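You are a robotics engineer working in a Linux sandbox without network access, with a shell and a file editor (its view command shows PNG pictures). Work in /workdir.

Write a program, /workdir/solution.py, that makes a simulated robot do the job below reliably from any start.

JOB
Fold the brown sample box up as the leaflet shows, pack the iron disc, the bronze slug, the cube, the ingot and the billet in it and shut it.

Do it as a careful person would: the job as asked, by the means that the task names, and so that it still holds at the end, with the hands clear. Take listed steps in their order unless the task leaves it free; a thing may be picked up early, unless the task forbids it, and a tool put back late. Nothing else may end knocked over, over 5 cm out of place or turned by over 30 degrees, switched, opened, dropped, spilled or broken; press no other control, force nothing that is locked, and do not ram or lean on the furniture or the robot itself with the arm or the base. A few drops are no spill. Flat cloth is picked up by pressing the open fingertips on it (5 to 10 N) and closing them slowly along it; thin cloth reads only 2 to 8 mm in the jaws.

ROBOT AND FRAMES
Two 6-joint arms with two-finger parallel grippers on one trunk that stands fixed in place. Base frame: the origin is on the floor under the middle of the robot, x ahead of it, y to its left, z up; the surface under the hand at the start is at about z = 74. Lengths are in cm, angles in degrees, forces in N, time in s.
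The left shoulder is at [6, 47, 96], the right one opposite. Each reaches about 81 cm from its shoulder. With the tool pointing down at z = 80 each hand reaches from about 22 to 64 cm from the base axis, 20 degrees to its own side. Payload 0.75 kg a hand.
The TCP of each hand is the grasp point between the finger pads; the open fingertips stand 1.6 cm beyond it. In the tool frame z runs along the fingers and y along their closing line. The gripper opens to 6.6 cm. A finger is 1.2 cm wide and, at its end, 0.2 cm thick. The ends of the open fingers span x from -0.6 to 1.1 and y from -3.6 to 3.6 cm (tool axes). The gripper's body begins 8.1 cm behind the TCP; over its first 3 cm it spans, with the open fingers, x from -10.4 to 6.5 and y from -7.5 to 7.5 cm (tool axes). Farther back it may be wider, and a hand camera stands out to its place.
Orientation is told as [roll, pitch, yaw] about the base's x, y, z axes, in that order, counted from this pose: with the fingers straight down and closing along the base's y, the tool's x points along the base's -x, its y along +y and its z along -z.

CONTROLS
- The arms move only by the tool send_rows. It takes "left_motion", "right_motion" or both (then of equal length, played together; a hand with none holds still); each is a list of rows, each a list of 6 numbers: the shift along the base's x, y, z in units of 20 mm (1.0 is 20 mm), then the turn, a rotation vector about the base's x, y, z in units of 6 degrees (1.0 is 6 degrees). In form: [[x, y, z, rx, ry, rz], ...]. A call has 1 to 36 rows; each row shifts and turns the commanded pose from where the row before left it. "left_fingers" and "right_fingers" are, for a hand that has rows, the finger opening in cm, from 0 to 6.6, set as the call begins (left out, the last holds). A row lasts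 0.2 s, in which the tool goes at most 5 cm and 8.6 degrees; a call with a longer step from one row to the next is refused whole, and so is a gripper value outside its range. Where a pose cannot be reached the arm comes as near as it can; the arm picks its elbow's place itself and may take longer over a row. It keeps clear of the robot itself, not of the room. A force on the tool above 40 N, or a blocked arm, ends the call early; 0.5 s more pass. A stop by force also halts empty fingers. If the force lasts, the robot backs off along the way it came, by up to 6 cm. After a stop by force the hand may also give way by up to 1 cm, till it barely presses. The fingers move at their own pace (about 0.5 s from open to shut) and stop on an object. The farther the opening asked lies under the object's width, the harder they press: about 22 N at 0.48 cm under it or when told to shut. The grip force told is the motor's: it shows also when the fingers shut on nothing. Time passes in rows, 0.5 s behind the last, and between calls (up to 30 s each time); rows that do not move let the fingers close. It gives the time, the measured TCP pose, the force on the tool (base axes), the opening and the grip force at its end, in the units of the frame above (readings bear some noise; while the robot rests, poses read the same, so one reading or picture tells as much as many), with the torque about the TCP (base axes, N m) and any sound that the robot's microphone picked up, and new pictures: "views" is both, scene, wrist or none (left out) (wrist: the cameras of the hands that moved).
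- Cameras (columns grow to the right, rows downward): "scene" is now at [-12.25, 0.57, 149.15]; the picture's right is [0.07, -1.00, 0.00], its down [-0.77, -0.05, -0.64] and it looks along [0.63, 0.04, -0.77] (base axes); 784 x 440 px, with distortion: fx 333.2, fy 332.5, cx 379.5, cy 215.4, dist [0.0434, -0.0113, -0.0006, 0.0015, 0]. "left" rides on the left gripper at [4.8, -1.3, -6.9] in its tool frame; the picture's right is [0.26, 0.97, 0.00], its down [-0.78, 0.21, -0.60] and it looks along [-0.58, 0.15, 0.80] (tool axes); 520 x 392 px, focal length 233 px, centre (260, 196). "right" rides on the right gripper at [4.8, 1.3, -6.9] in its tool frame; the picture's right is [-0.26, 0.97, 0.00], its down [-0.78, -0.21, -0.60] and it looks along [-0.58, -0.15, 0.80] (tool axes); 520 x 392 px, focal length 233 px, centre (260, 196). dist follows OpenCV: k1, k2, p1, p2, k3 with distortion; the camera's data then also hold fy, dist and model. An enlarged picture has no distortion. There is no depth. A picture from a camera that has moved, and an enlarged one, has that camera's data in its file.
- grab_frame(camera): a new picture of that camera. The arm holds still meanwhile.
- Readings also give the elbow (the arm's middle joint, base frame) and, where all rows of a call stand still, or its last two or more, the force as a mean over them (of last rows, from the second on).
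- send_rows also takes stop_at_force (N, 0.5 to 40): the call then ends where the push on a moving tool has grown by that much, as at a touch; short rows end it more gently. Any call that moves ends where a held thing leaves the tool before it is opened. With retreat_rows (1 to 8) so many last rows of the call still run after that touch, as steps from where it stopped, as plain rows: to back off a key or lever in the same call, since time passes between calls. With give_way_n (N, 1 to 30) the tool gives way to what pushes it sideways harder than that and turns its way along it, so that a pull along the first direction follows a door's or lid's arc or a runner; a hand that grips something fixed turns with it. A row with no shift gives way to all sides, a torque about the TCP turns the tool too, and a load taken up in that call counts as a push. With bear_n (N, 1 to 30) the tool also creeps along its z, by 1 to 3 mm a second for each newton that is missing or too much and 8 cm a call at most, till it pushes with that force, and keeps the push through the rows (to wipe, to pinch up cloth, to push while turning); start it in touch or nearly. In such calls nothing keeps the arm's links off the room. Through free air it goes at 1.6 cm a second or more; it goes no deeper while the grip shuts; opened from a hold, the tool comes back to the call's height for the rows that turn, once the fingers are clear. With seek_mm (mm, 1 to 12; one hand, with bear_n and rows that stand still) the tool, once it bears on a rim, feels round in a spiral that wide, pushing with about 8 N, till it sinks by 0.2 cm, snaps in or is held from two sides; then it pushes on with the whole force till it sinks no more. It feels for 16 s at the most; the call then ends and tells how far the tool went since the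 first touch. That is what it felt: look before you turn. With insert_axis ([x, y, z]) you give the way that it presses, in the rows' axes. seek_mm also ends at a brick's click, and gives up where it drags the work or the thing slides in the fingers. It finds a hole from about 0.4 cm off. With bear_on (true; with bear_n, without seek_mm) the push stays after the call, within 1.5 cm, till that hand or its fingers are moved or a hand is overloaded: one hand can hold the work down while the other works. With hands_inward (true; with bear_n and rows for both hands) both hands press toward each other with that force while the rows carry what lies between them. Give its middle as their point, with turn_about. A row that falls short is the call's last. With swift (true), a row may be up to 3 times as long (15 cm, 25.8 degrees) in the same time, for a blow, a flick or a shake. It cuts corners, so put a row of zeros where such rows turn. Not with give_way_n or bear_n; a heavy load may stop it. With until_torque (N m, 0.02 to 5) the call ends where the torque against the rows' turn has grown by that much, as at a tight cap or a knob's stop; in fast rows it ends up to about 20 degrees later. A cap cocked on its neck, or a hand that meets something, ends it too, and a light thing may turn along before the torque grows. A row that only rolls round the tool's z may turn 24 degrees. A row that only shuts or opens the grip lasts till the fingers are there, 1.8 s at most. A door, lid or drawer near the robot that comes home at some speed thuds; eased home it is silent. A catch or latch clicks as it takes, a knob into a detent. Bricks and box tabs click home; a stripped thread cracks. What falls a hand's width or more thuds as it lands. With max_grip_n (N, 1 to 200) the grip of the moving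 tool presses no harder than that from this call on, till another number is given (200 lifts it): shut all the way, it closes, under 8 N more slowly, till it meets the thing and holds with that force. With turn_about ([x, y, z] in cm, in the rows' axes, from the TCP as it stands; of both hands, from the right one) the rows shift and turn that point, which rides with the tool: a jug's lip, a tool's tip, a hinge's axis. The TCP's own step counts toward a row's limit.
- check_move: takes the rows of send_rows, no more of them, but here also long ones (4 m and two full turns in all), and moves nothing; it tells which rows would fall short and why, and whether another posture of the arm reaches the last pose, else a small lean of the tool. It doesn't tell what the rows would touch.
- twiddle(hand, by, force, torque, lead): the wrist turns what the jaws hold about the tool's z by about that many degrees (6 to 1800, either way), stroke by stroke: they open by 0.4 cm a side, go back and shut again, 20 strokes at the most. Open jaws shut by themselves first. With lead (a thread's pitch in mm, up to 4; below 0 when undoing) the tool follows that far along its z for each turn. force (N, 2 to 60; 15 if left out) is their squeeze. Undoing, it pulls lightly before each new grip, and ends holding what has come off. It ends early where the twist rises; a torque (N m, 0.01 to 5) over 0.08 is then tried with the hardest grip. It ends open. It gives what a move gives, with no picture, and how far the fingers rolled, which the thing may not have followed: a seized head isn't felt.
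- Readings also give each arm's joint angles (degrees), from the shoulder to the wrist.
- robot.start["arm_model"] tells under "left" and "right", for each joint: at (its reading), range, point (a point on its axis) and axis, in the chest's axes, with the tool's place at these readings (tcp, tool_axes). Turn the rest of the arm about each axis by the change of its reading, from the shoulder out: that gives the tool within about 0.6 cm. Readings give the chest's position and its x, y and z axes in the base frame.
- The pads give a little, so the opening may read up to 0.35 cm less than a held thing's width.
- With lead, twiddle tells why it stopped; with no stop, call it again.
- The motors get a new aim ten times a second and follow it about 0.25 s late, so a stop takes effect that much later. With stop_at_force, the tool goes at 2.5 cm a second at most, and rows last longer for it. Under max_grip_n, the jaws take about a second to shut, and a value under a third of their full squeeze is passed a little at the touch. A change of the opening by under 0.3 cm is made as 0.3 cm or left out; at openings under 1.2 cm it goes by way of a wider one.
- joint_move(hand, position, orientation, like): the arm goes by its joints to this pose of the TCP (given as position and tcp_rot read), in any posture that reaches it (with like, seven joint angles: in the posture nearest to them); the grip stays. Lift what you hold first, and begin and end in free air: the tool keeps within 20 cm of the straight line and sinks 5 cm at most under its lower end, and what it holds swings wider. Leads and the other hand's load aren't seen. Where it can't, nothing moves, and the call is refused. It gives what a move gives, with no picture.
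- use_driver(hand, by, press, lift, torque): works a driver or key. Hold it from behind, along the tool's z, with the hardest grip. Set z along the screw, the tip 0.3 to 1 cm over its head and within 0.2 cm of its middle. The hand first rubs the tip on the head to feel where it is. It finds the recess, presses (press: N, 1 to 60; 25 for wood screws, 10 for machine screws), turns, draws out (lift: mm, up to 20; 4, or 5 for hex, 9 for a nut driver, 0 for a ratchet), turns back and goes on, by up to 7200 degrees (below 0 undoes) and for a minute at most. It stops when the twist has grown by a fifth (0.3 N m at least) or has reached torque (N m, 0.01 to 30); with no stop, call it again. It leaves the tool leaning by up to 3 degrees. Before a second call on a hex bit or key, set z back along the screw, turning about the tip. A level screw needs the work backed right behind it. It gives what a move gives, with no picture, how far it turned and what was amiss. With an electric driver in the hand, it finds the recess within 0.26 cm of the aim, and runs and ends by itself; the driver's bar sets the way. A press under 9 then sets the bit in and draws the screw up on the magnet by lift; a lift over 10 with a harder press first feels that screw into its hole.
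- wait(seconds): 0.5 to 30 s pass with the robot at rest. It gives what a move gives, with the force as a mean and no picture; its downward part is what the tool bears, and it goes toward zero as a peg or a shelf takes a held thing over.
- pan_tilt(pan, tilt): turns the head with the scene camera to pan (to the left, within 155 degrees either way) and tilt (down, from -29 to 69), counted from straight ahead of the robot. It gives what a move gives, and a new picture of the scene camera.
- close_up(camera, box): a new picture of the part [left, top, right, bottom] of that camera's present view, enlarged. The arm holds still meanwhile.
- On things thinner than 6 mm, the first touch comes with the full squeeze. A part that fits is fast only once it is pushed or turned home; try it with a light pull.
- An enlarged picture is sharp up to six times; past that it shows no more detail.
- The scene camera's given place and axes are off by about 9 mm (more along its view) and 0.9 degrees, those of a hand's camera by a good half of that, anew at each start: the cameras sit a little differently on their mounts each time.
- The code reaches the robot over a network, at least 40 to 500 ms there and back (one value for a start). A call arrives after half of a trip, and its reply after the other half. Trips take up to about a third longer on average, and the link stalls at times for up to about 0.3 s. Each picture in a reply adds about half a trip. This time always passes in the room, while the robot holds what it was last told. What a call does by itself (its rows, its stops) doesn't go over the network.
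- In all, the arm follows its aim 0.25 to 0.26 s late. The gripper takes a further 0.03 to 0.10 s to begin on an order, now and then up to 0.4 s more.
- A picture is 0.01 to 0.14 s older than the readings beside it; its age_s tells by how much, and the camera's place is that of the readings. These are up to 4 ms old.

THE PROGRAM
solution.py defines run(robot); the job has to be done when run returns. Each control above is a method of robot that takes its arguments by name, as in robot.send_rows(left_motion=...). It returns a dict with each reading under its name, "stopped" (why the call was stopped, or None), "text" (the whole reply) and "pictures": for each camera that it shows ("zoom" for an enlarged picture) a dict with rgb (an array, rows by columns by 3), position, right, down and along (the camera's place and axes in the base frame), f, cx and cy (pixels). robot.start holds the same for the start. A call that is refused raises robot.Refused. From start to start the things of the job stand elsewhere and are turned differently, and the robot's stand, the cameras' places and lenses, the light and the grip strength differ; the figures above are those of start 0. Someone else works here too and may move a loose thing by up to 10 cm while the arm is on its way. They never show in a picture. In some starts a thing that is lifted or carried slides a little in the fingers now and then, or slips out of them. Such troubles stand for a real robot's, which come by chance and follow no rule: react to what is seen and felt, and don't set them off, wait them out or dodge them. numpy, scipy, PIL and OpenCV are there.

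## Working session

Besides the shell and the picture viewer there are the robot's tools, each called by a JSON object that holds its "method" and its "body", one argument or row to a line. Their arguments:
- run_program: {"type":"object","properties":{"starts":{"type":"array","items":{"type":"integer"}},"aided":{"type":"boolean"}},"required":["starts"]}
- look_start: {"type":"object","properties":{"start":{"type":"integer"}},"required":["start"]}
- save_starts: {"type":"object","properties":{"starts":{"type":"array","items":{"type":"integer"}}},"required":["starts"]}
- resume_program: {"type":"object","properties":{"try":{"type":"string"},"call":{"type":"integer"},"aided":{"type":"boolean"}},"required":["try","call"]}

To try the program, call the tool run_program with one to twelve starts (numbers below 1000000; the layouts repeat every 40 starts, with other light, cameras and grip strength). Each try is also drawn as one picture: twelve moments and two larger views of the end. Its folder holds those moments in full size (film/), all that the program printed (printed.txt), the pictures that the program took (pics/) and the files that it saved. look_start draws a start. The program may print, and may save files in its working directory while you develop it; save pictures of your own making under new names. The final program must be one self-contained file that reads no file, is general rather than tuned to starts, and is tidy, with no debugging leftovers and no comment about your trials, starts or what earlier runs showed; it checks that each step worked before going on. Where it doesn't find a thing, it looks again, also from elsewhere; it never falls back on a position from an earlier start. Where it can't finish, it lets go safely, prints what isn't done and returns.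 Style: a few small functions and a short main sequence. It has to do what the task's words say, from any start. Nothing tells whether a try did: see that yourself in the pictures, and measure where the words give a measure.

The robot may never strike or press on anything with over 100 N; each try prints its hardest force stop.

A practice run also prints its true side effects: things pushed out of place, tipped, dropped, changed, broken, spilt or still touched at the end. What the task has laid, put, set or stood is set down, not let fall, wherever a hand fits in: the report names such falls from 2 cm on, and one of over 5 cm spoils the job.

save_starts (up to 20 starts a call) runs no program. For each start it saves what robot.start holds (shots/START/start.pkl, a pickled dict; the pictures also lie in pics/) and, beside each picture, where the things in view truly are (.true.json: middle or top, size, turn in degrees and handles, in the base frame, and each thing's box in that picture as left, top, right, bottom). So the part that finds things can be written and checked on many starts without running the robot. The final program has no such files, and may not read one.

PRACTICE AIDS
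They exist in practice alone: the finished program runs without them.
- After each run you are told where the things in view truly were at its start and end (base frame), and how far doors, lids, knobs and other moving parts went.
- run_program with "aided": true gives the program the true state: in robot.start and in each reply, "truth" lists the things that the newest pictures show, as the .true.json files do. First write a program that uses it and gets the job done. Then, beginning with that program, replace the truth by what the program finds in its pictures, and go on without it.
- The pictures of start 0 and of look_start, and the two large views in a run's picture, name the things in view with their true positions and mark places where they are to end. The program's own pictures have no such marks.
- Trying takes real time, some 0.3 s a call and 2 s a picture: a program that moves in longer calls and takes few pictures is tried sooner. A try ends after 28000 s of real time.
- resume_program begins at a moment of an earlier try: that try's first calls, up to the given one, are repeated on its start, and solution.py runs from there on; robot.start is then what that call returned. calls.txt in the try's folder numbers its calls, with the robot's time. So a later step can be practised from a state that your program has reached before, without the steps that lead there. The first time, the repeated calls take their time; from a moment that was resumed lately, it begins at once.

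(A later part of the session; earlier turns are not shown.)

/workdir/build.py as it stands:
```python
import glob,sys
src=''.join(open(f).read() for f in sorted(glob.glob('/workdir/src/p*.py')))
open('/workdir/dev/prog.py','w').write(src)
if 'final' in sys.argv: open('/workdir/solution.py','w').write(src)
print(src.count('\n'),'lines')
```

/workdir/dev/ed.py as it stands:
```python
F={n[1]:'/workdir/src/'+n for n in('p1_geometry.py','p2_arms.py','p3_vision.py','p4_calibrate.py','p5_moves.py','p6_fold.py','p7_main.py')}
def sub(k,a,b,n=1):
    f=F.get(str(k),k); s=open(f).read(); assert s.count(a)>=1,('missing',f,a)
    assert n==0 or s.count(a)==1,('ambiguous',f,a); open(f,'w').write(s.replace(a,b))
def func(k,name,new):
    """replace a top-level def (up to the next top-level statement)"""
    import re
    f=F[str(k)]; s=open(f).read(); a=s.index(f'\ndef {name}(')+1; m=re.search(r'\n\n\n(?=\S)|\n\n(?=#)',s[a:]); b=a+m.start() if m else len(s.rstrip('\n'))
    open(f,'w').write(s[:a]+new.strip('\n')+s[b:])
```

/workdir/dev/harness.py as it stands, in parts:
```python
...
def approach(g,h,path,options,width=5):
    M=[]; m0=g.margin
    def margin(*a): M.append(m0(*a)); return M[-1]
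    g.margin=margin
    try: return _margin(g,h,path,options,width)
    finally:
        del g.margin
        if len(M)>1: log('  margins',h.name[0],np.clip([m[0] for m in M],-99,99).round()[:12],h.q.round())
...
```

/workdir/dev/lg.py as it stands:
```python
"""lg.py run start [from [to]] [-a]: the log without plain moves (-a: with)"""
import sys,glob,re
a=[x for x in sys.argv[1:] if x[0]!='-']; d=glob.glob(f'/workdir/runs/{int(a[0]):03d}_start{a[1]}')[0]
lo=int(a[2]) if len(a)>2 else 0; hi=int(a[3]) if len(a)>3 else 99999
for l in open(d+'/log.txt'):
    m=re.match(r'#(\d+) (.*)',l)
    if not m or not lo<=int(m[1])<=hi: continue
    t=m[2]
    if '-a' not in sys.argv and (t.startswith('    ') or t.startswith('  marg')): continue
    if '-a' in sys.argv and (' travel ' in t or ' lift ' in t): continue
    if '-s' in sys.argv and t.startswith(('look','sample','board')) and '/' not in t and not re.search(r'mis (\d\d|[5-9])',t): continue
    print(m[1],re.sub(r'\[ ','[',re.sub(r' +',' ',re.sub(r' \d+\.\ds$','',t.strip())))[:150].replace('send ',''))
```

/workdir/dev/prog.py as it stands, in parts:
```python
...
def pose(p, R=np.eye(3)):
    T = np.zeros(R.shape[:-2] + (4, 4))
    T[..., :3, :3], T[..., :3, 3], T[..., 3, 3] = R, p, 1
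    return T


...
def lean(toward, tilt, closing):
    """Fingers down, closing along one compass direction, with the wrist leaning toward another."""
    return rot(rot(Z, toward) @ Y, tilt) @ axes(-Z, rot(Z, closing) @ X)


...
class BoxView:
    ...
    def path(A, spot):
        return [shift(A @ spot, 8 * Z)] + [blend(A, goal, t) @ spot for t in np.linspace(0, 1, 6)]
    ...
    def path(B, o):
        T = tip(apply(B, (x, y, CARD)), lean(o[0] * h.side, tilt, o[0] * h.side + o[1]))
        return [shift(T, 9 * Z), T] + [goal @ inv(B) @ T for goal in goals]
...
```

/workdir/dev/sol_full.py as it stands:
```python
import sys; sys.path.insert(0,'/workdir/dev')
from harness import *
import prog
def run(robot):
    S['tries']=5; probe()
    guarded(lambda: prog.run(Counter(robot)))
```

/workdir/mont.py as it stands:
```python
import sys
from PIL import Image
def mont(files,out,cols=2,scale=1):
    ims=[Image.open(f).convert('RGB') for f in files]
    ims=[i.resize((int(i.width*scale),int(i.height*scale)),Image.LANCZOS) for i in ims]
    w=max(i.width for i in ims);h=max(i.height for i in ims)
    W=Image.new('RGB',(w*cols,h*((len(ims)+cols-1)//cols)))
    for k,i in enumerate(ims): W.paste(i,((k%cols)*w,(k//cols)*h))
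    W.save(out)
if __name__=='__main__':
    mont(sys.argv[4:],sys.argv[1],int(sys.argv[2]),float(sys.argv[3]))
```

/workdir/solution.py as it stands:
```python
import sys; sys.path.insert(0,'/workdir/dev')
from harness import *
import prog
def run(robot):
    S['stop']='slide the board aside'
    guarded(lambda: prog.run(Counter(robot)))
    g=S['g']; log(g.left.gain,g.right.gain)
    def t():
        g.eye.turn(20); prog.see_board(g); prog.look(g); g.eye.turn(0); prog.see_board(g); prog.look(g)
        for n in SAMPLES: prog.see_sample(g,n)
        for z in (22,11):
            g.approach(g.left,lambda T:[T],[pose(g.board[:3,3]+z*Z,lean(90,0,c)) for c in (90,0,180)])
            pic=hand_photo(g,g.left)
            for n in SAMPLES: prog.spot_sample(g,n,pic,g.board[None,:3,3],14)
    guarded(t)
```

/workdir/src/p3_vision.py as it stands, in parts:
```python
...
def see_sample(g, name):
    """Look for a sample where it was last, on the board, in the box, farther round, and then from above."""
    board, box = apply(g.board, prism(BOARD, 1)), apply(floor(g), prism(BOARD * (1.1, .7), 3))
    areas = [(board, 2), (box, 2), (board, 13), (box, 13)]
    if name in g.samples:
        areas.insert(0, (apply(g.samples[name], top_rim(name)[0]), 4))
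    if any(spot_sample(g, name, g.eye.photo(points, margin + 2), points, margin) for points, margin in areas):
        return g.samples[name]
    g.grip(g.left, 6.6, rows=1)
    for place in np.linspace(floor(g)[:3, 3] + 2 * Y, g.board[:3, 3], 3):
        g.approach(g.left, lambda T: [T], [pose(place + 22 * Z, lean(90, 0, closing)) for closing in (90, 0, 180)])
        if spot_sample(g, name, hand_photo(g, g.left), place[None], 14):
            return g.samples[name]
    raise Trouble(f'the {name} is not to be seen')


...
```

{"method": "run_program", "body": {
  "starts": [19],
  "aided": true
}}

```text
start 19: the program ran to its end; ended at 85 s after 80 calls; force stops 0; side effects: none; picture: runs/101_start19/film.png
truly, at the start (base frame, cm): brown sample box middle [43.5, -24.6, 74.1], turned -156.0 degrees; iron disc middle [34.7, 9.7, 75.9], turned 165.0 degrees; brown sample box inside top [43.6, -24.7, 74.3], turned -156.0 degrees; bronze slug middle [42.9, 13.4, 75.9], turned 172.0 degrees; cube middle [35.2, 18.1, 76.0], turned 179.0 degrees; ingot middle [43.4, 21.8, 75.9], turned -174.0 degrees; billet middle [35.7, 26.5, 75.9], turned -167.0 degrees; brown sample box inner wall middle [37.3, -10.3, 74.1], turned to 0.0 degrees (shut 90.0, open 0.0); brown sample box wall top middle [38.3, -12.6, 74.1], turned to -0.0 degrees (shut 90.0, open 0.0); brown sample box front wall middle [39.3, -15.0, 74.1], turned to -0.0 degrees (shut 90.0, open 0.0); brown sample box right front ear middle [28.8, -19.4, 74.1], turned to -0.0 degrees (shut 90.0, open 0.0); round robin board middle [39.2, 17.9, 74.5], turned 177.0 degrees; brown sample box left front ear middle [49.7, -10.2, 74.1], turned to -0.0 degrees (shut 90.0, open 0.0);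 brown sample box right side middle [33.0, -29.1, 74.1], turned to 0.0 degrees (shut 90.0, open 0.0); brown sample box left side middle [54.0, -20.0, 74.1], turned to 0.0 degrees (shut 90.0, open 0.0); brown sample box back wall middle [47.7, -34.1, 74.1], turned to -0.0 degrees (shut 90.0, open 0.0)
truly, at the end (base frame, cm): brown sample box middle [43.5, -24.6, 74.1], turned -156.0 degrees; iron disc middle [34.7, 9.7, 75.9], turned 165.0 degrees; brown sample box inside top [43.6, -24.7, 74.3], turned -156.0 degrees; bronze slug middle [42.9, 13.4, 75.9], turned 172.0 degrees; cube middle [35.2, 18.1, 76.0], turned 179.0 degrees; ingot middle [43.4, 21.8, 75.9], turned -174.0 degrees; billet middle [35.7, 26.5, 75.9], turned -167.0 degrees; round robin board middle [39.2, 17.9, 74.5], turned 177.0 degrees; brown sample box inner wall middle [37.3, -10.3, 74.1], turned to 0.0 degrees (shut 90.0, open 0.0); brown sample box left front ear middle [49.7, -10.2, 74.1], turned to -0.0 degrees (shut 90.0, open 0.0); brown sample box wall top middle [38.3, -12.6, 74.1], turned to -0.0 degrees (shut 90.0, open 0.0); brown sample box right back ear middle [37.2, -38.6, 74.1], turned to 0.0 degrees (shut 90.0, open 0.0); brown sample box front wall middle [39.3, -15.0, 74.1], turned to -0.0 degrees (shut 90.0, open 0.0); brown sample box right lid wing middle [42.2, -47.6, 74.1], turned to 0.0 degrees (shut 90.0, open 0.0); brown sample box right side middle [33.0, -29.1, 74.1], turned to 0.0 degrees (shut 90.0, open 0.0); brown sample box back wall middle [47.7, -34.1, 74.1], turned to -0.0 degrees (shut 90.0, open 0.0)
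truly, parts that move: brown sample box inner wall turns from 90 (shut) to 0 (open) degrees: 0 at the start, 0 to 0 on the way, 0 at the end; brown sample box wall top turns from 90 (shut) to 0 (open) degrees: -0 at the start, -0 to -0 on the way, -0 at the end; brown sample box front wall turns from 90 (shut) to 0 (open) degrees: -0 at the start, -0 to -0 on the way, -0 at the end; brown sample box right front ear turns from 90 (shut) to 0 (open) degrees: -0 at the start, -0 to -0 on the way, -0 at the end; brown sample box left front ear turns from 90 (shut) to 0 (open) degrees: -0 at the start, -0 to -0 on the way, -0 at the end; brown sample box right side turns from 90 (shut) to 0 (open) degrees: 0 at the start, 0 to 0 on the way, 0 at the end; brown sample box left side turns from 90 (shut) to 0 (open) degrees: 0 at the start, 0 to 0 on the way, 0 at the end; brown sample box back wall turns from 90 (shut) to 0 (open) degrees: -0 at the start, -0 to -0 on the way, -0 at the end
#63 stopped | real 96s
#63 stopped | real 119s
```

```bash
cd /workdir; python3 dev/lg.py 101 19 -a | grep -v "margins\|join\| grip" | tail -48 | cut -c1-110; ls runs/101_start19/pics | tail -6
```

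```text
6 board [38.29 18.2 ] 175 [-0.91 0.3 ]
8 look 41.3 -24.8 202.3 d[-2.19 -0.19 -1.68] mis 2.6
9 STEP calibrate the right arm t=5
33 look 41.2 -24.8 202.3 d[-2.28 -0.16 -1.71] mis 0.0
34 look 41.2 -24.8 202.3 d[-2.28 -0.16 -1.72] mis 0.0
34 STEP calibrate the left arm t=36
58 look 41.2 -24.8 202.3 d[-2.28 -0.17 -1.7 ] mis 0.0
59 look 41.2 -24.8 202.3 d[-2.28 -0.16 -1.72] mis 0.0
61 board [39.57 17.28] 176 [0.37 -0.62]
63 look 43.2 -25.1 203.0 d[-0.28 -0.5 -1.02] mis 0.0
63 STEP slide the board aside
63 PRINT stopped
63 [0.96 0.95 0.93] [0.97 0.96 0.94]
66 board [39.56 17.37] 176 [0.36 -0.53]
67 look 43.2 -25.0 203.0 d[-0.27 -0.36 -1.02] mis 0.0
70 board [39.57 17.29] 176 [0.37 -0.61]
71 look 43.2 -25.1 203.0 d[-0.27 -0.49 -1.03] mis 0.0
72 match iron disc scene 0.93 [0.2 -0.7]
72 sample iron disc [34.93 9.05 75. ] [0.23 -0.65]
73 match bronze slug scene 0.86 [0.2 -0.8]
73 sample bronze slug [43.13 12.65 75. ] [0.23 -0.75]
74 match cube scene 0.76 [0.3 -0.7]
74 sample cube [35.53 17.45 75. ] [0.33 -0.65]
75 match ingot scene 0.93 [0.3 -0.8]
75 sample ingot [43.73 21.05 75. ] [0.33 -0.75]
76 match billet scene 0.73 [0.3 -0.8]
76 sample billet [36.03 25.75 75. ] [0.33 -0.75]
78 match iron disc hand 0.13 [0.3 -0.6]
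78 match bronze slug hand 0.79 [0.3 -0.7]
78 match cube hand 0.53 [0.3 -0.7]
78 match ingot hand 0.86 [0.4 -0.8]
78 match billet hand 0.69 [0.4 -0.7]
80 match iron disc hand 0.12 [8.7 12. ]
80 match bronze slug hand 0.31 [0.3 -0.7]
80 match cube hand 0.58 [0.3 -0.7]
80 match ingot hand 0.88 [0.4 -0.7]
80 match billet hand 0.62 [0.4 -0.7]
086_zoom.json
086_zoom.png
089_left.json
089_left.png
091_left.json
091_left.png
```

```bash
cd /workdir && python3 mont.py /tmp/m.png 2 1 runs/101_start19/pics/089_left.png runs/101_start19/pics/091_left.png
```

```text
(no output)
```

View /tmp/m.png

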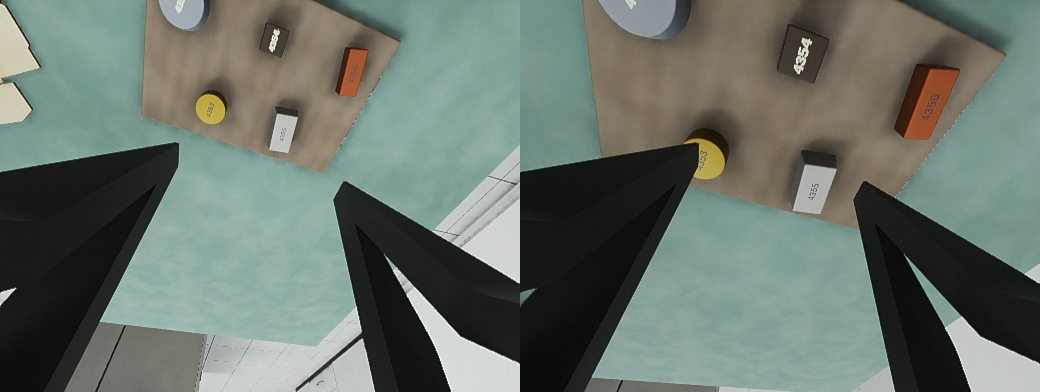

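```bash
cd /workdir && python3 - <<'E'
import sys; sys.path.insert(0,'dev')
from ed import *
sub(3,"""        g.approach(g.left, lambda T: [T], [pose(place + 22 * Z, lean(90, 0, closing)) for closing in (90, 0, 180)])
""","""        g.approach(g.left, lambda R: [pose(place + R @ (4, 0, -22), R)], [lean(0, 0, way) for way in (90, 0, 180)])
""")
E
python3 build.py; cp dev/sol_full.py solution.py
```

```text
1529 lines
```

{"method": "run_program", "body": {
  "starts": [2,10,19,13,5,16,40,48,47,57,46,44],
  "aided": true
}}

```text
start 2: the program ran to its end; ended at 965 s after 634 calls; force stops 0; side effects: none; picture: runs/102_start2/film.png
truly, at the start (base frame, cm): brown sample box middle [36.2, -32.8, 74.1], turned 165.0 degrees; iron disc middle [41.0, 1.9, 75.9], turned 114.0 degrees; brown sample box inside top [36.1, -33.0, 74.3], turned 165.0 degrees; bronze slug middle [49.0, -2.2, 75.9], turned 121.0 degrees; cube middle [47.8, 6.8, 76.0], turned 128.0 degrees; ingot middle [55.9, 2.7, 75.9], turned 135.0 degrees; billet middle [54.6, 11.7, 75.9], turned 142.0 degrees; brown sample box front wall middle [38.8, -22.7, 74.1], turned to -0.0 degrees (shut 90.0, open 0.0); brown sample box wall top middle [39.5, -20.2, 74.1], turned to -0.0 degrees (shut 90.0, open 0.0); brown sample box inner wall middle [40.1, -17.7, 74.1], turned to 0.0 degrees (shut 90.0, open 0.0); brown sample box right front ear middle [27.8, -19.6, 74.1], turned to -0.0 degrees (shut 90.0, open 0.0); brown sample box right side middle [25.1, -29.9, 74.1], turned to 0.0 degrees (shut 90.0, open 0.0); brown sample box left front ear middle [49.9, -25.4, 74.1], turned to -0.0 degrees (shut 90.0, open 0.0); brown sample box left side middle [47.2, -35.7, 74.1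], turned to 0.0 degrees (shut 90.0, open 0.0); round robin board middle [50.2, 3.6, 74.5], turned 126.0 degrees; brown sample box back wall middle [33.5, -42.9, 74.1], turned to -0.0 degrees (shut 90.0, open 0.0)
truly, at the end (base frame, cm): brown sample box middle [36.4, -18.1, 74.1], turned -180.0 degrees; brown sample box inside top [36.4, -18.3, 74.3], turned -180.0 degrees; billet middle [32.0, -15.6, 75.2], turned 90.0 degrees; brown sample box right back ear middle [29.9, -26.0, 76.4], turned to 89.4 degrees (shut 90.0, open 0.0); brown sample box back wall middle [36.5, -26.3, 76.4], turned to 87.4 degrees (shut 90.0, open 0.0); brown sample box right lid wing middle [27.9, -18.6, 76.6], turned to 96.7 degrees (shut 90.0, open 0.0); brown sample box lid middle [36.4, -18.8, 78.3], turned to 95.1 degrees (shut 90.0, open 0.0); brown sample box right side middle [27.3, -18.1, 76.4], turned to 89.9 degrees (shut 90.0, open 0.0); brown sample box left lid wing middle [44.9, -18.5, 76.6], turned to 97.1 degrees (shut 90.0, open 0.0); brown sample box left side middle [45.6, -18.0, 76.4], turned to 89.8 degrees (shut 90.0, open 0.0)
truly, parts that move: brown sample box front wall turns from 90 (shut) to 0 (open) degrees: -0 at the start, -0 to 90 on the way, 89.4 at the end; brown sample box wall top turns from 90 (shut) to 0 (open) degrees: -0 at the start, -0 to 97.6 on the way, 94.9 at the end; brown sample box inner wall turns from 90 (shut) to 0 (open) degrees: 0 at the start, 0 to 108.6 on the way, 84.2 at the end; brown sample box right front ear turns from 90 (shut) to 0 (open) degrees: -0 at the start, -15.9 to 127.4 on the way, 89.6 at the end; brown sample box right side turns from 90 (shut) to 0 (open) degrees: 0 at the start, 0 to 141.8 on the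 way, 89.9 at the end; brown sample box left front ear turns from 90 (shut) to 0 (open) degrees: -0 at the start, -11.6 to 128.8 on the way, 89.6 at the end; brown sample box left side turns from 90 (shut) to 0 (open) degrees: 0 at the start, -0.9 to 140 on the way, 89.8 at the end; brown sample box back wall turns from 90 (shut) to 0 (open) degrees: -0 at the start, -1.4 to 87.7 on the way, 87.4 at the end
#95 retry lay the blank out | real 2020s

start 10: the program ran to its end; ended at 1134 s after 642 calls; force stops 0; side effects: none; picture: runs/102_start10/film.png
truly, at the start (base frame, cm): brown sample box middle [39.1, -37.9, 74.1], turned -178.0 degrees; iron disc middle [50.8, 11.4, 75.9], turned -26.0 degrees; brown sample box inside top [39.1, -38.1, 74.3], turned -178.0 degrees; bronze slug middle [42.0, 9.3, 75.9], turned -19.0 degrees; cube middle [48.7, 3.3, 76.0], turned -12.0 degrees; ingot middle [39.9, 1.2, 75.9], turned -5.0 degrees; billet middle [46.6, -4.9, 75.9], turned 2.0 degrees; round robin board middle [44.8, 4.2, 74.5], turned -14.0 degrees; brown sample box front wall middle [38.8, -27.5, 74.1], turned to -0.0 degrees (shut 90.0, open 0.0); brown sample box wall top middle [38.7, -24.9, 74.1], turned to -0.0 degrees (shut 90.0, open 0.0); brown sample box left front ear middle [50.2, -26.9, 74.1], turned to -0.0 degrees (shut 90.0, open 0.0); brown sample box inner wall middle [38.6, -22.4, 74.1], turned to 0.0 degrees (shut 90.0, open 0.0); brown sample box left side middle [50.6, -37.5, 74.1], turned to 0.0 degrees (shut 90.0, open 0.0); brown sample box right front ear middle [27.4, -27.6, 74.1], turned to -0.0 degrees (shut 90.0, open 0.0); brown sample box right side middle [27.7, -38.3, 74.1], turned to 0.0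 degrees (shut 90.0, open 0.0); brown sample box back wall middle [39.5, -48.3, 74.1], turned to -0.0 degrees (shut 90.0, open 0.0)
truly, at the end (base frame, cm): brown sample box middle [37.3, -18.2, 74.1], turned -180.0 degrees; brown sample box inside top [37.3, -18.4, 74.3], turned -180.0 degrees; billet middle [32.8, -15.6, 75.2], turned -90.0 degrees; brown sample box right back ear middle [30.7, -26.1, 76.4], turned to 89.4 degrees (shut 90.0, open 0.0); brown sample box back wall middle [37.3, -26.5, 76.4], turned to 87.4 degrees (shut 90.0, open 0.0); brown sample box right lid wing middle [28.8, -18.7, 76.6], turned to 99.6 degrees (shut 90.0, open 0.0); brown sample box lid middle [37.3, -18.9, 78.3], turned to 95.1 degrees (shut 90.0, open 0.0); brown sample box right side middle [28.1, -18.3, 76.4], turned to 90.6 degrees (shut 90.0, open 0.0); brown sample box left lid wing middle [45.7, -18.7, 76.6], turned to 97.6 degrees (shut 90.0, open 0.0); brown sample box left side middle [46.4, -18.2, 76.4], turned to 89.8 degrees (shut 90.0, open 0.0)
truly, parts that move: brown sample box front wall turns from 90 (shut) to 0 (open) degrees: -0 at the start, -0 to 90.2 on the way, 89.4 at the end; brown sample box wall top turns from 90 (shut) to 0 (open) degrees: -0 at the start, -0 to 97.9 on the way, 94.9 at the end; brown sample box left front ear turns from 90 (shut) to 0 (open) degrees: -0 at the start, -10.7 to 127.8 on the way, 89.6 at the end; brown sample box inner wall turns from 90 (shut) to 0 (open) degrees: 0 at the start, 0 to 108.5 on the way, 84.2 at the end; brown sample box left side turns from 90 (shut) to 0 (open) degrees: 0 at the start, -0.1 to 139.6 on the way, 89.8 at the end; brown sample box right front ear turns from 90 (shut) to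 0 (open) degrees: -0 at the start, -14.3 to 128.1 on the way, 89.6 at the end; brown sample box right side turns from 90 (shut) to 0 (open) degrees: 0 at the start, 0 to 141.3 on the way, 90.6 at the end; brown sample box back wall turns from 90 (shut) to 0 (open) degrees: -0 at the start, -1.4 to 87.5 on the way, 87.4 at the end
#95 retry lay the blank out | real 2259s

start 19: the program ran to its end; ended at 1037 s after 650 calls; force stops 0; side effects: none; picture: runs/102_start19/film.png
truly, at the start (base frame, cm): brown sample box middle [43.5, -24.6, 74.1], turned -156.0 degrees; iron disc middle [34.7, 9.7, 75.9], turned 165.0 degrees; brown sample box inside top [43.6, -24.7, 74.3], turned -156.0 degrees; bronze slug middle [42.9, 13.4, 75.9], turned 172.0 degrees; cube middle [35.2, 18.1, 76.0], turned 179.0 degrees; ingot middle [43.4, 21.8, 75.9], turned -174.0 degrees; billet middle [35.7, 26.5, 75.9], turned -167.0 degrees; brown sample box inner wall middle [37.3, -10.3, 74.1], turned to 0.0 degrees (shut 90.0, open 0.0); brown sample box wall top middle [38.3, -12.6, 74.1], turned to -0.0 degrees (shut 90.0, open 0.0); brown sample box front wall middle [39.3, -15.0, 74.1], turned to -0.0 degrees (shut 90.0, open 0.0); brown sample box right front ear middle [28.8, -19.4, 74.1], turned to -0.0 degrees (shut 90.0, open 0.0); round robin board middle [39.2, 17.9, 74.5], turned 177.0 degrees; brown sample box left front ear middle [49.7, -10.2, 74.1], turned to -0.0 degrees (shut 90.0, open 0.0); brown sample box right side middle [33.0, -29.1, 74.1], turned to 0.0 degrees (shut 90.0, open 0.0); brown sample box left side middle [54.0, -20.0, 74.1], turned to 0.0 degrees (shut 90.0, open 0.0); brown sample box back wall middle [47.7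, -34.1, 74.1], turned to -0.0 degrees (shut 90.0, open 0.0)
truly, at the end (base frame, cm): brown sample box middle [36.8, -17.7, 74.1], turned -179.0 degrees; brown sample box inside top [36.8, -17.9, 74.3], turned -179.0 degrees; billet middle [32.1, -15.3, 75.2], turned 62.0 degrees; brown sample box right back ear middle [30.4, -25.7, 76.4], turned to 89.4 degrees (shut 90.0, open 0.0); brown sample box back wall middle [37.0, -26.0, 76.4], turned to 87.4 degrees (shut 90.0, open 0.0); brown sample box right lid wing middle [28.4, -18.4, 76.6], turned to 99.0 degrees (shut 90.0, open 0.0); brown sample box lid middle [36.8, -18.4, 78.3], turned to 95.1 degrees (shut 90.0, open 0.0); brown sample box right side middle [27.7, -17.9, 76.4], turned to 90.1 degrees (shut 90.0, open 0.0); brown sample box left lid wing middle [45.3, -18.0, 76.6], turned to 95.9 degrees (shut 90.0, open 0.0); round robin board middle [38.6, 17.2, 74.5], turned 176.0 degrees; brown sample box left side middle [46.0, -17.5, 76.4], turned to 89.8 degrees (shut 90.0, open 0.0); brown sample box wall top middle [36.6, -9.9, 78.6], turned to 94.7 degrees (shut 90.0, open 0.0)
truly, parts that move: brown sample box inner wall turns from 90 (shut) to 0 (open) degrees: 0 at the start, 0 to 109.5 on the way, 84.3 at the end; brown sample box wall top turns from 90 (shut) to 0 (open) degrees: -0 at the start, -0 to 97.5 on the way, 94.7 at the end; brown sample box front wall turns from 90 (shut) to 0 (open) degrees: -0 at the start, -0 to 90.3 on the way, 89.4 at the end; brown sample box right front ear turns from 90 (shut) to 0 (open) degrees: -0 at the start, -14.1 to 128.1 on the way, 89.6 at the end; brown sample box left front ear turns from 90 (shut) to 0 (open) degrees: -0 at the start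, -11.7 to 129.5 on the way, 89.6 at the end; brown sample box right side turns from 90 (shut) to 0 (open) degrees: 0 at the start, 0 to 141.2 on the way, 90.1 at the end; brown sample box left side turns from 90 (shut) to 0 (open) degrees: 0 at the start, -0.9 to 140.1 on the way, 89.8 at the end; brown sample box back wall turns from 90 (shut) to 0 (open) degrees: -0 at the start, -1.4 to 87.4 on the way, 87.4 at the end
#95 retry lay the blank out; #546 pack the cube: stopped in row 11 (left hand): the held thing left the tool; the commanded pose is now the meas; #554 retry pack the cube | real 2060s

start 13: the program ran to its end; ended at 1101 s after 625 calls; force stops 0; side effects: none; picture: runs/102_start13/film.png
truly, at the start (base frame, cm): brown sample box middle [35.9, -29.3, 74.1], turned 154.0 degrees; iron disc middle [46.8, -6.4, 75.9], turned -160.0 degrees; brown sample box inside top [35.8, -29.5, 74.3], turned 154.0 degrees; bronze slug middle [51.4, 1.4, 75.9], turned -153.0 degrees; cube middle [42.4, 0.7, 76.0], turned -146.0 degrees; ingot middle [46.9, 8.5, 75.9], turned -139.0 degrees; billet middle [37.9, 7.8, 75.9], turned -132.0 degrees; round robin board middle [45.7, 2.9, 74.5], turned -148.0 degrees; brown sample box left side middle [46.2, -34.3, 74.1], turned to 0.0 degrees (shut 90.0, open 0.0); brown sample box front wall middle [40.4, -19.9, 74.1], turned to -0.0 degrees (shut 90.0, open 0.0); brown sample box left front ear middle [50.8, -24.6, 74.1], turned to -0.0 degrees (shut 90.0, open 0.0); brown sample box wall top middle [41.5, -17.6, 74.1], turned to -0.0 degrees (shut 90.0, open 0.0); brown sample box inner wall middle [42.6, -15.3, 74.1], turned to 0.0 degrees (shut 90.0, open 0.0); brown sample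 box right front ear middle [30.2, -14.8, 74.1], turned to -0.0 degrees (shut 90.0, open 0.0); brown sample box back wall middle [31.4, -38.7, 74.1], turned to -0.0 degrees (shut 90.0, open 0.0); brown sample box left back ear middle [41.7, -43.6, 74.1], turned to 0.0 degrees (shut 90.0, open 0.0)
truly, at the end (base frame, cm): brown sample box middle [36.7, -18.2, 74.1], turned 180.0 degrees; brown sample box inside top [36.7, -18.4, 74.3], turned 180.0 degrees; billet middle [32.1, -16.1, 75.2], turned 90.0 degrees; brown sample box right back ear middle [30.0, -26.0, 76.4], turned to 89.4 degrees (shut 90.0, open 0.0); brown sample box back wall middle [36.6, -26.5, 76.4], turned to 87.4 degrees (shut 90.0, open 0.0); brown sample box right lid wing middle [28.3, -18.7, 76.6], turned to 101.4 degrees (shut 90.0, open 0.0); brown sample box lid middle [36.7, -18.9, 78.3], turned to 95.1 degrees (shut 90.0, open 0.0); brown sample box right side middle [27.5, -18.2, 76.4], turned to 90.2 degrees (shut 90.0, open 0.0); brown sample box left lid wing middle [45.1, -18.8, 76.6], turned to 98.5 degrees (shut 90.0, open 0.0); brown sample box left side middle [45.8, -18.3, 76.4], turned to 89.7 degrees (shut 90.0, open 0.0)
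truly, parts that move: brown sample box left side turns from 90 (shut) to 0 (open) degrees: 0 at the start, -0.7 to 138.9 on the way, 89.7 at the end; brown sample box front wall turns from 90 (shut) to 0 (open) degrees: -0 at the start, -0 to 90 on the way, 89.4 at the end; brown sample box left front ear turns from 90 (shut) to 0 (open) degrees: -0 at the start, -9.3 to 127 on the way, 89.6 at the end; brown sample box wall top turns from 90 (shut) to 0 (open) degrees: -0 at the start, -0 to 97.7 on the way, 94.4 at the end; brown sample box inner wall turns from 90 (shut) to 0 (open) degrees: 0 at the start, 0 to 109.4 on the way, 84.7 at the end; brown sample box right front ear turns from 90 (shut) to 0 (open) degrees: -0 at the start, -12 to 128.7 on the way, 89.6 at the end; brown sample box back wall turns from 90 (shut) to 0 (open) degrees: -0 at the start, -1.4 to 87.4 on the way, 87.4 at the end; brown sample box left back ear turns from 90 (shut) to 0 (open) degrees: 0 at the start, -9.2 to 159.3 on the way, 89.4 at the end
#95 retry lay the blank out | real 2200s

start 5: the program ran to its end; ended at 1167 s after 678 calls; force stops 0; side effects: none; picture: runs/102_start5/film.png
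truly, at the start (base frame, cm): brown sample box middle [41.2, -35.2, 74.1], turned -153.0 degrees; iron disc middle [36.9, -1.8, 75.9], turned 132.0 degrees; brown sample box inside top [41.3, -35.3, 74.3], turned -153.0 degrees; bronze slug middle [45.8, -3.1, 75.9], turned 139.0 degrees; cube middle [41.8, 5.0, 76.0], turned 146.0 degrees; ingot middle [50.7, 3.7, 75.9], turned 153.0 degrees; billet middle [46.7, 11.8, 75.9], turned 160.0 degrees; brown sample box front wall middle [36.5, -25.9, 74.1], turned to -0.0 degrees (shut 90.0, open 0.0); brown sample box wall top middle [35.3, -23.6, 74.1], turned to -0.0 degrees (shut 90.0, open 0.0); brown sample box inner wall middle [34.2, -21.3, 74.1], turned to 0.0 degrees (shut 90.0, open 0.0); brown sample box left front ear middle [46.6, -20.5, 74.1], turned to -0.0 degrees (shut 90.0, open 0.0); brown sample box left side middle [51.4, -30.0, 74.1], turned to 0.0 degrees (shut 90.0, open 0.0); brown sample box right front ear middle [26.2, -30.8, 74.1], turned to -0.0 degrees (shut 90.0, open 0.0); round robin board middle [45.1, 2.7, 74.5], turned 144.0 degrees; brown sample box right side middle [31.0, -40.3, 74.1], turned to 0.0 degrees (shut 90.0, open 0.0); brown sample box back wall middle [45.9, -44.5, 74.1], turned to -0.0 degrees (shut 90.0, open 0.0)
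truly, at the end (base frame, cm): brown sample box middle [37.8, -18.2, 74.1], turned 178.0 degrees; brown sample box inside top [37.8, -18.4, 74.3], turned 178.0 degrees; billet middle [33.6, -15.5, 75.2], turned -92.0 degrees; brown sample box right back ear middle [31.0, -25.9, 76.4], turned to 89.4 degrees (shut 90.0, open 0.0); brown sample box back wall middle [37.6, -26.5, 76.4], turned to 87.4 degrees (shut 90.0, open 0.0); brown sample box lid middle [37.8, -18.9, 78.3], turned to 95.1 degrees (shut 90.0, open 0.0); brown sample box right lid wing middle [29.3, -18.5, 76.6], turned to 98.0 degrees (shut 90.0, open 0.0); brown sample box right side middle [28.7, -18.0, 76.4], turned to 90.2 degrees (shut 90.0, open 0.0); brown sample box left lid wing middle [46.3, -19.0, 76.6], turned to 98.0 degrees (shut 90.0, open 0.0); brown sample box left side middle [47.0, -18.5, 76.4], turned to 89.8 degrees (shut 90.0, open 0.0); brown sample box wall top middle [38.0, -10.4, 78.6], turned to 94.7 degrees (shut 90.0, open 0.0); brown sample box right front ear middle [31.7, -10.2, 76.4], turned to 89.6 degrees (shut 90.0, open 0.0)
truly, parts that move: brown sample box front wall turns from 90 (shut) to 0 (open) degrees: -0 at the start, -0 to 90 on the way, 89.4 at the end; brown sample box wall top turns from 90 (shut) to 0 (open) degrees: -0 at the start, -0 to 97.6 on the way, 94.7 at the end; brown sample box inner wall turns from 90 (shut) to 0 (open) degrees: 0 at the start, 0 to 109.6 on the way, 84.3 at the end; brown sample box left front ear turns from 90 (shut) to 0 (open) degrees: -0 at the start, -11.2 to 128.1 on the way, 89.6 at the end; brown sample box left side turns from 90 (shut) to 0 (open) degrees: 0 at the start, -0.8 to 139.8 on the way, 89.8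 at the end; brown sample box right front ear turns from 90 (shut) to 0 (open) degrees: -0 at the start, -13.6 to 129.3 on the way, 89.6 at the end; brown sample box right side turns from 90 (shut) to 0 (open) degrees: 0 at the start, -0.1 to 141 on the way, 90.2 at the end; brown sample box back wall turns from 90 (shut) to 0 (open) degrees: -0 at the start, -1.4 to 87.4 on the way, 87.4 at the end
#95 retry lay the blank out; #107 retry lay the blank out; #365 crease the back wall: stopped in row 9 (left hand): the held thing left the tool; the commanded pose is now th; #380 retry crease the back wall | real 2224s

start 16: the program ran to its end; ended at 1224 s after 623 calls; force stops 0; side effects: none; picture: runs/102_start16/film.png
truly, at the start (base frame, cm): brown sample box middle [40.4, -30.1, 74.1], turned 172.0 degrees; iron disc middle [43.1, -1.9, 75.9], turned 144.0 degrees; brown sample box inside top [40.3, -30.3, 74.3], turned 172.0 degrees; bronze slug middle [52.2, -1.3, 75.9], turned 151.0 degrees; cube middle [46.6, 5.8, 76.0], turned 158.0 degrees; ingot middle [55.6, 6.4, 75.9], turned 165.0 degrees; billet middle [50.0, 13.5, 75.9], turned 172.0 degrees; brown sample box front wall middle [41.9, -19.8, 74.1], turned to -0.0 degrees (shut 90.0, open 0.0); brown sample box wall top middle [42.3, -17.2, 74.1], turned to -0.0 degrees (shut 90.0, open 0.0); brown sample box right front ear middle [30.6, -17.9, 74.1], turned to -0.0 degrees (shut 90.0, open 0.0); round robin board middle [50.3, 4.3, 74.5], turned 156.0 degrees; brown sample box inner wall middle [42.6, -14.7, 74.1], turned to 0.0 degrees (shut 90.0, open 0.0); brown sample box right side middle [29.1, -28.4, 74.1], turned to 0.0 degrees (shut 90.0, open 0.0);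 brown sample box left front ear middle [53.2, -21.2, 74.1], turned to -0.0 degrees (shut 90.0, open 0.0); brown sample box left side middle [51.7, -31.7, 74.1], turned to 0.0 degrees (shut 90.0, open 0.0); brown sample box back wall middle [38.9, -40.4, 74.1], turned to -0.0 degrees (shut 90.0, open 0.0)
truly, at the end (base frame, cm): brown sample box middle [36.9, -18.1, 74.1], turned 180.0 degrees; brown sample box inside top [36.9, -18.3, 74.3], turned 180.0 degrees; billet middle [32.6, -15.5, 75.2], turned -91.0 degrees; brown sample box right back ear middle [30.3, -25.9, 76.4], turned to 89.4 degrees (shut 90.0, open 0.0); brown sample box back wall middle [36.9, -26.4, 76.4], turned to 87.4 degrees (shut 90.0, open 0.0); brown sample box right lid wing middle [28.6, -18.5, 76.6], turned to 101.2 degrees (shut 90.0, open 0.0); brown sample box lid middle [36.9, -18.8, 78.3], turned to 95.1 degrees (shut 90.0, open 0.0); brown sample box right side middle [27.8, -18.0, 76.4], turned to 90.6 degrees (shut 90.0, open 0.0); brown sample box left lid wing middle [45.4, -18.6, 76.6], turned to 98.4 degrees (shut 90.0, open 0.0); brown sample box left side middle [46.1, -18.2, 76.4], turned to 89.8 degrees (shut 90.0, open 0.0)
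truly, parts that move: brown sample box front wall turns from 90 (shut) to 0 (open) degrees: -0 at the start, -0 to 90.4 on the way, 89.4 at the end; brown sample box wall top turns from 90 (shut) to 0 (open) degrees: -0 at the start, -0 to 97.6 on the way, 94.7 at the end; brown sample box right front ear turns from 90 (shut) to 0 (open) degrees: -0 at the start, -15.1 to 128.9 on the way, 89.6 at the end; brown sample box inner wall turns from 90 (shut) to 0 (open) degrees: 0 at the start, 0 to 109.4 on the way, 84.4 at the end; brown sample box right side turns from 90 (shut) to 0 (open) degrees: 0 at the start, 0 to 141.6 on the way, 90.6 at the end; brown sample box left front ear turns from 90 (shut) to 0 (open) degrees: -0 at the start, -11.7 to 128.7 on the way, 89.6 at the end; brown sample box left side turns from 90 (shut) to 0 (open) degrees: 0 at the start, -1.2 to 140.1 on the way, 89.8 at the end; brown sample box back wall turns from 90 (shut) to 0 (open) degrees: -0 at the start, -1.5 to 87.5 on the way, 87.4 at the end
#95 retry lay the blank out | real 2290s

start 40: the program ran to its end; ended at 1109 s after 650 calls; force stops 0; side effects: none; picture: runs/102_start40/film.png
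truly, at the start (base frame, cm): brown sample box middle [40.3, -19.9, 74.1], turned -179.0 degrees; iron disc middle [47.8, 10.4, 75.9], turned -101.0 degrees; brown sample box inside top [40.3, -20.1, 74.3], turned -179.0 degrees; bronze slug middle [43.4, 18.3, 75.9], turned -94.0 degrees; cube middle [39.4, 10.2, 76.0], turned -87.0 degrees; ingot middle [35.0, 18.1, 75.9], turned -80.0 degrees; billet middle [31.0, 10.0, 75.9], turned -73.0 degrees; round robin board middle [39.2, 14.2, 74.5], turned -89.0 degrees; brown sample box inner wall middle [40.1, -4.4, 74.1], turned to 0.0 degrees (shut 90.0, open 0.0); brown sample box right side middle [28.9, -20.1, 74.1], turned to 0.0 degrees (shut 90.0, open 0.0); brown sample box right front ear middle [28.7, -9.4, 74.1], turned to -0.0 degrees (shut 90.0, open 0.0); brown sample box wall top middle [40.1, -6.9, 74.1], turned to -0.0 degrees (shut 90.0, open 0.0); brown sample box front wall middle [40.1, -9.5, 74.1], turned to -0.0 degrees (shut 90.0, open 0.0); brown sample box right back ear middle [29.0, -30.5, 74.1], turned to 0.0 degrees (shut 90.0, open 0.0); brown sample box back wall middle [40.4, -30.4, 74.1], turned to -0.0 degrees (shut 90.0, open 0.0); brown sample box left front ear middle [51.5, -9.1, 74.1], turned to -0.0 degrees (shut 90.0, open 0.0)
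truly, at the end (base frame, cm): brown sample box middle [36.6, -18.2, 74.1], turned -180.0 degrees; brown sample box inside top [36.6, -18.4, 74.3], turned -180.0 degrees; billet middle [32.1, -15.4, 75.2], turned -88.0 degrees; brown sample box right back ear middle [30.0, -26.1, 76.4], turned to 89.4 degrees (shut 90.0, open 0.0); brown sample box back wall middle [36.7, -26.5, 76.4], turned to 87.4 degrees (shut 90.0, open 0.0); brown sample box right lid wing middle [28.3, -18.7, 76.6], turned to 101.5 degrees (shut 90.0, open 0.0); brown sample box lid middle [36.6, -18.9, 78.3], turned to 95.0 degrees (shut 90.0, open 0.0); brown sample box right side middle [27.5, -18.2, 76.4], turned to 90.0 degrees (shut 90.0, open 0.0); brown sample box left lid wing middle [45.1, -18.7, 76.6], turned to 98.4 degrees (shut 90.0, open 0.0); brown sample box left side middle [45.8, -18.2, 76.4], turned to 89.8 degrees (shut 90.0, open 0.0)
truly, parts that move: brown sample box inner wall turns from 90 (shut) to 0 (open) degrees: 0 at the start, 0 to 109.3 on the way, 84.2 at the end; brown sample box right side turns from 90 (shut) to 0 (open) degrees: 0 at the start, 0 to 141 on the way, 90 at the end; brown sample box right front ear turns from 90 (shut) to 0 (open) degrees: -0 at the start, -13.8 to 126.9 on the way, 89.6 at the end; brown sample box wall top turns from 90 (shut) to 0 (open) degrees: -0 at the start, -0 to 97.7 on the way, 94.9 at the end; brown sample box front wall turns from 90 (shut) to 0 (open) degrees: -0 at the start, -0 to 90 on the way, 89.4 at the end; brown sample box right back ear turns from 90 (shut) to 0 (open) degrees: 0 at the start, -13.7 to 157.6 on the way, 89.4 at the end; brown sample box back wall turns from 90 (shut) to 0 (open)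 degrees: -0 at the start, -1.5 to 87.6 on the way, 87.4 at the end; brown sample box left front ear turns from 90 (shut) to 0 (open) degrees: -0 at the start, -9.1 to 126.3 on the way, 89.6 at the end
#95 retry lay the blank out; #528 pack the bronze slug: stopped in row 8 (left hand): the held thing left the tool; the commanded pose is now th; #536 retry pack the bronze slug | real 2194s

start 48: the program ran to its end; ended at 1011 s after 654 calls; force stops 0; side effects: none; picture: runs/102_start48/film.png
truly, at the start (base frame, cm): brown sample box middle [37.6, -32.4, 74.1], turned 17.0 degrees; iron disc middle [51.7, 9.2, 75.9], turned -113.0 degrees; brown sample box inside top [37.6, -32.2, 74.3], turned 17.0 degrees; bronze slug middle [49.1, 17.8, 75.9], turned -106.0 degrees; cube middle [43.5, 10.7, 76.0], turned -99.0 degrees; ingot middle [40.8, 19.4, 75.9], turned -92.0 degrees; billet middle [35.2, 12.3, 75.9], turned -85.0 degrees; brown sample box back wall middle [34.5, -22.4, 74.1], turned to -0.0 degrees (shut 90.0, open 0.0); brown sample box right back ear middle [45.4, -19.1, 74.1], turned to 0.0 degrees (shut 90.0, open 0.0); brown sample box lid middle [31.6, -13.0, 74.1], turned to 0.0 degrees (shut 90.0, open 0.0); brown sample box right lid wing middle [41.4, -9.6, 74.1], turned to 0.0 degrees (shut 90.0, open 0.0); brown sample box right side middle [48.5, -28.9, 74.1], turned to 0.0 degrees (shut 90.0, open 0.0); brown sample box lid flap middle [28.7, -3.9, 74.1], turned to 0.0 degrees (shut 90.0, open 0.0); brown sample box left lid wing middle [21.5, -15.8, 74.1], turned to 0.0 degrees (shut 90.0, open 0.0); brown sample box left back ear middle [23.7, -25.9, 74.1], turned to 0.0 degrees (shut 90.0, open 0.0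); round robin board middle [44.1, 14.7, 74.5], turned -101.0 degrees
truly, at the end (base frame, cm): brown sample box middle [36.8, -17.7, 74.1], turned -180.0 degrees; brown sample box inside top [36.8, -17.8, 74.3], turned -180.0 degrees; billet middle [32.2, -14.6, 75.2], turned -90.0 degrees; brown sample box right back ear middle [30.2, -25.5, 76.4], turned to 89.4 degrees (shut 90.0, open 0.0); brown sample box back wall middle [36.8, -25.9, 76.4], turned to 87.4 degrees (shut 90.0, open 0.0); brown sample box right lid wing middle [28.3, -18.2, 76.6], turned to 98.2 degrees (shut 90.0, open 0.0); brown sample box lid middle [36.8, -18.4, 78.3], turned to 95.1 degrees (shut 90.0, open 0.0); brown sample box right side middle [27.6, -17.7, 76.4], turned to 90.3 degrees (shut 90.0, open 0.0); brown sample box left lid wing middle [45.3, -18.1, 76.6], turned to 97.6 degrees (shut 90.0, open 0.0); brown sample box left side middle [45.9, -17.6, 76.4], turned to 89.8 degrees (shut 90.0, open 0.0)
truly, parts that move: brown sample box back wall turns from 90 (shut) to 0 (open) degrees: -0 at the start, -1.5 to 87.4 on the way, 87.4 at the end; brown sample box right back ear turns from 90 (shut) to 0 (open) degrees: 0 at the start, -15 to 156.5 on the way, 89.4 at the end; brown sample box lid turns from 90 (shut) to 0 (open) degrees: 0 at the start, -4.5 to 95.1 on the way, 95.1 at the end; brown sample box right lid wing turns from 90 (shut) to 0 (open) degrees: 0 at the start, 0 to 172 on the way, 98.2 at the end; brown sample box right side turns from 90 (shut) to 0 (open) degrees: 0 at the start, 0 to 141.6 on the way, 90.3 at the end; brown sample box lid flap turns from 90 (shut) to 0 (open) degrees: 0 at the start, -2 to 103.8 on the way, 84.5 at the end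; brown sample box left lid wing turns from 90 (shut) to 0 (open) degrees: 0 at the start, 0 to 172 on the way, 97.6 at the end; brown sample box left back ear turns from 90 (shut) to 0 (open) degrees: 0 at the start, -12.1 to 157.8 on the way, 89.4 at the end
#97 retry lay the blank out; #109 retry lay the blank out; #121 retry lay the blank out; #133 retry lay the blank out | real 2093s

start 47: the program ran to its end; ended at 987 s after 616 calls; force stops 0; side effects: none; picture: runs/102_start47/film.png
truly, at the start (base frame, cm): brown sample box middle [40.4, -17.1, 74.1], turned 157.0 degrees; iron disc middle [53.1, 3.4, 75.9], turned -139.0 degrees; brown sample box inside top [40.4, -17.3, 74.3], turned 157.0 degrees; bronze slug middle [54.5, 12.4, 75.9], turned -132.0 degrees; cube middle [46.4, 8.5, 76.0], turned -125.0 degrees; ingot middle [47.8, 17.4, 75.9], turned -118.0 degrees; billet middle [39.7, 13.5, 75.9], turned -111.0 degrees; brown sample box back wall middle [36.3, -26.7, 74.1], turned to -0.0 degrees (shut 90.0, open 0.0); brown sample box right side middle [30.0, -12.6, 74.1], turned to 0.0 degrees (shut 90.0, open 0.0); brown sample box front wall middle [44.6, -7.6, 74.1], turned to -0.0 degrees (shut 90.0, open 0.0); brown sample box right back ear middle [25.9, -22.1, 74.1], turned to 0.0 degrees (shut 90.0, open 0.0); brown sample box left side middle [50.9, -21.7, 74.1], turned to 0.0 degrees (shut 90.0, open 0.0); brown sample box wall top middle [45.6, -5.2, 74.1], turned to -0.0 degrees (shut 90.0, open 0.0); brown sample box right front ear middle [34.2, -2.8, 74.1], turned to -0.0 degrees (shut 90.0, open 0.0); brown sample box left back ear middle [46.8, -31.2, 74.1], turned to 0.0 degrees (shut 90.0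, open 0.0); brown sample box inner wall middle [46.6, -2.8, 74.1], turned to 0.0 degrees (shut 90.0, open 0.0)
truly, at the end (base frame, cm): brown sample box middle [36.6, -17.8, 74.1], turned -179.0 degrees; brown sample box inside top [36.6, -18.0, 74.3], turned -179.0 degrees; billet middle [32.2, -14.5, 75.2], turned -90.0 degrees; brown sample box right back ear middle [30.1, -25.7, 76.4], turned to 89.4 degrees (shut 90.0, open 0.0); brown sample box back wall middle [36.7, -26.1, 76.4], turned to 87.4 degrees (shut 90.0, open 0.0); brown sample box right lid wing middle [28.1, -18.4, 76.6], turned to 99.1 degrees (shut 90.0, open 0.0); brown sample box lid middle [36.6, -18.5, 78.3], turned to 95.1 degrees (shut 90.0, open 0.0); brown sample box right side middle [27.4, -17.9, 76.4], turned to 90.3 degrees (shut 90.0, open 0.0); brown sample box left lid wing middle [45.0, -18.2, 76.6], turned to 97.7 degrees (shut 90.0, open 0.0); brown sample box left side middle [45.7, -17.7, 76.4], turned to 89.8 degrees (shut 90.0, open 0.0)
truly, parts that move: brown sample box back wall turns from 90 (shut) to 0 (open) degrees: -0 at the start, -1.4 to 87.5 on the way, 87.4 at the end; brown sample box right side turns from 90 (shut) to 0 (open) degrees: 0 at the start, 0 to 138.2 on the way, 90.3 at the end; brown sample box front wall turns from 90 (shut) to 0 (open) degrees: -0 at the start, -0 to 90 on the way, 89.4 at the end; brown sample box right back ear turns from 90 (shut) to 0 (open) degrees: 0 at the start, -7.8 to 156 on the way, 89.4 at the end; brown sample box left side turns from 90 (shut) to 0 (open) degrees: 0 at the start, -1.1 to 139.4 on the way, 89.8 at the end; brown sample box wall top turns from 90 (shut) to 0 (open) degrees: -0 at the start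, -0 to 97.7 on the way, 94.8 at the end; brown sample box right front ear turns from 90 (shut) to 0 (open) degrees: -0 at the start, -7.8 to 127.5 on the way, 89.6 at the end; brown sample box left back ear turns from 90 (shut) to 0 (open) degrees: 0 at the start, -10.3 to 157.6 on the way, 89.4 at the end
 | real 1977s

start 57: the program ran to its end; ended at 945 s after 640 calls; force stops 0; side effects: none; picture: runs/102_start57/film.png
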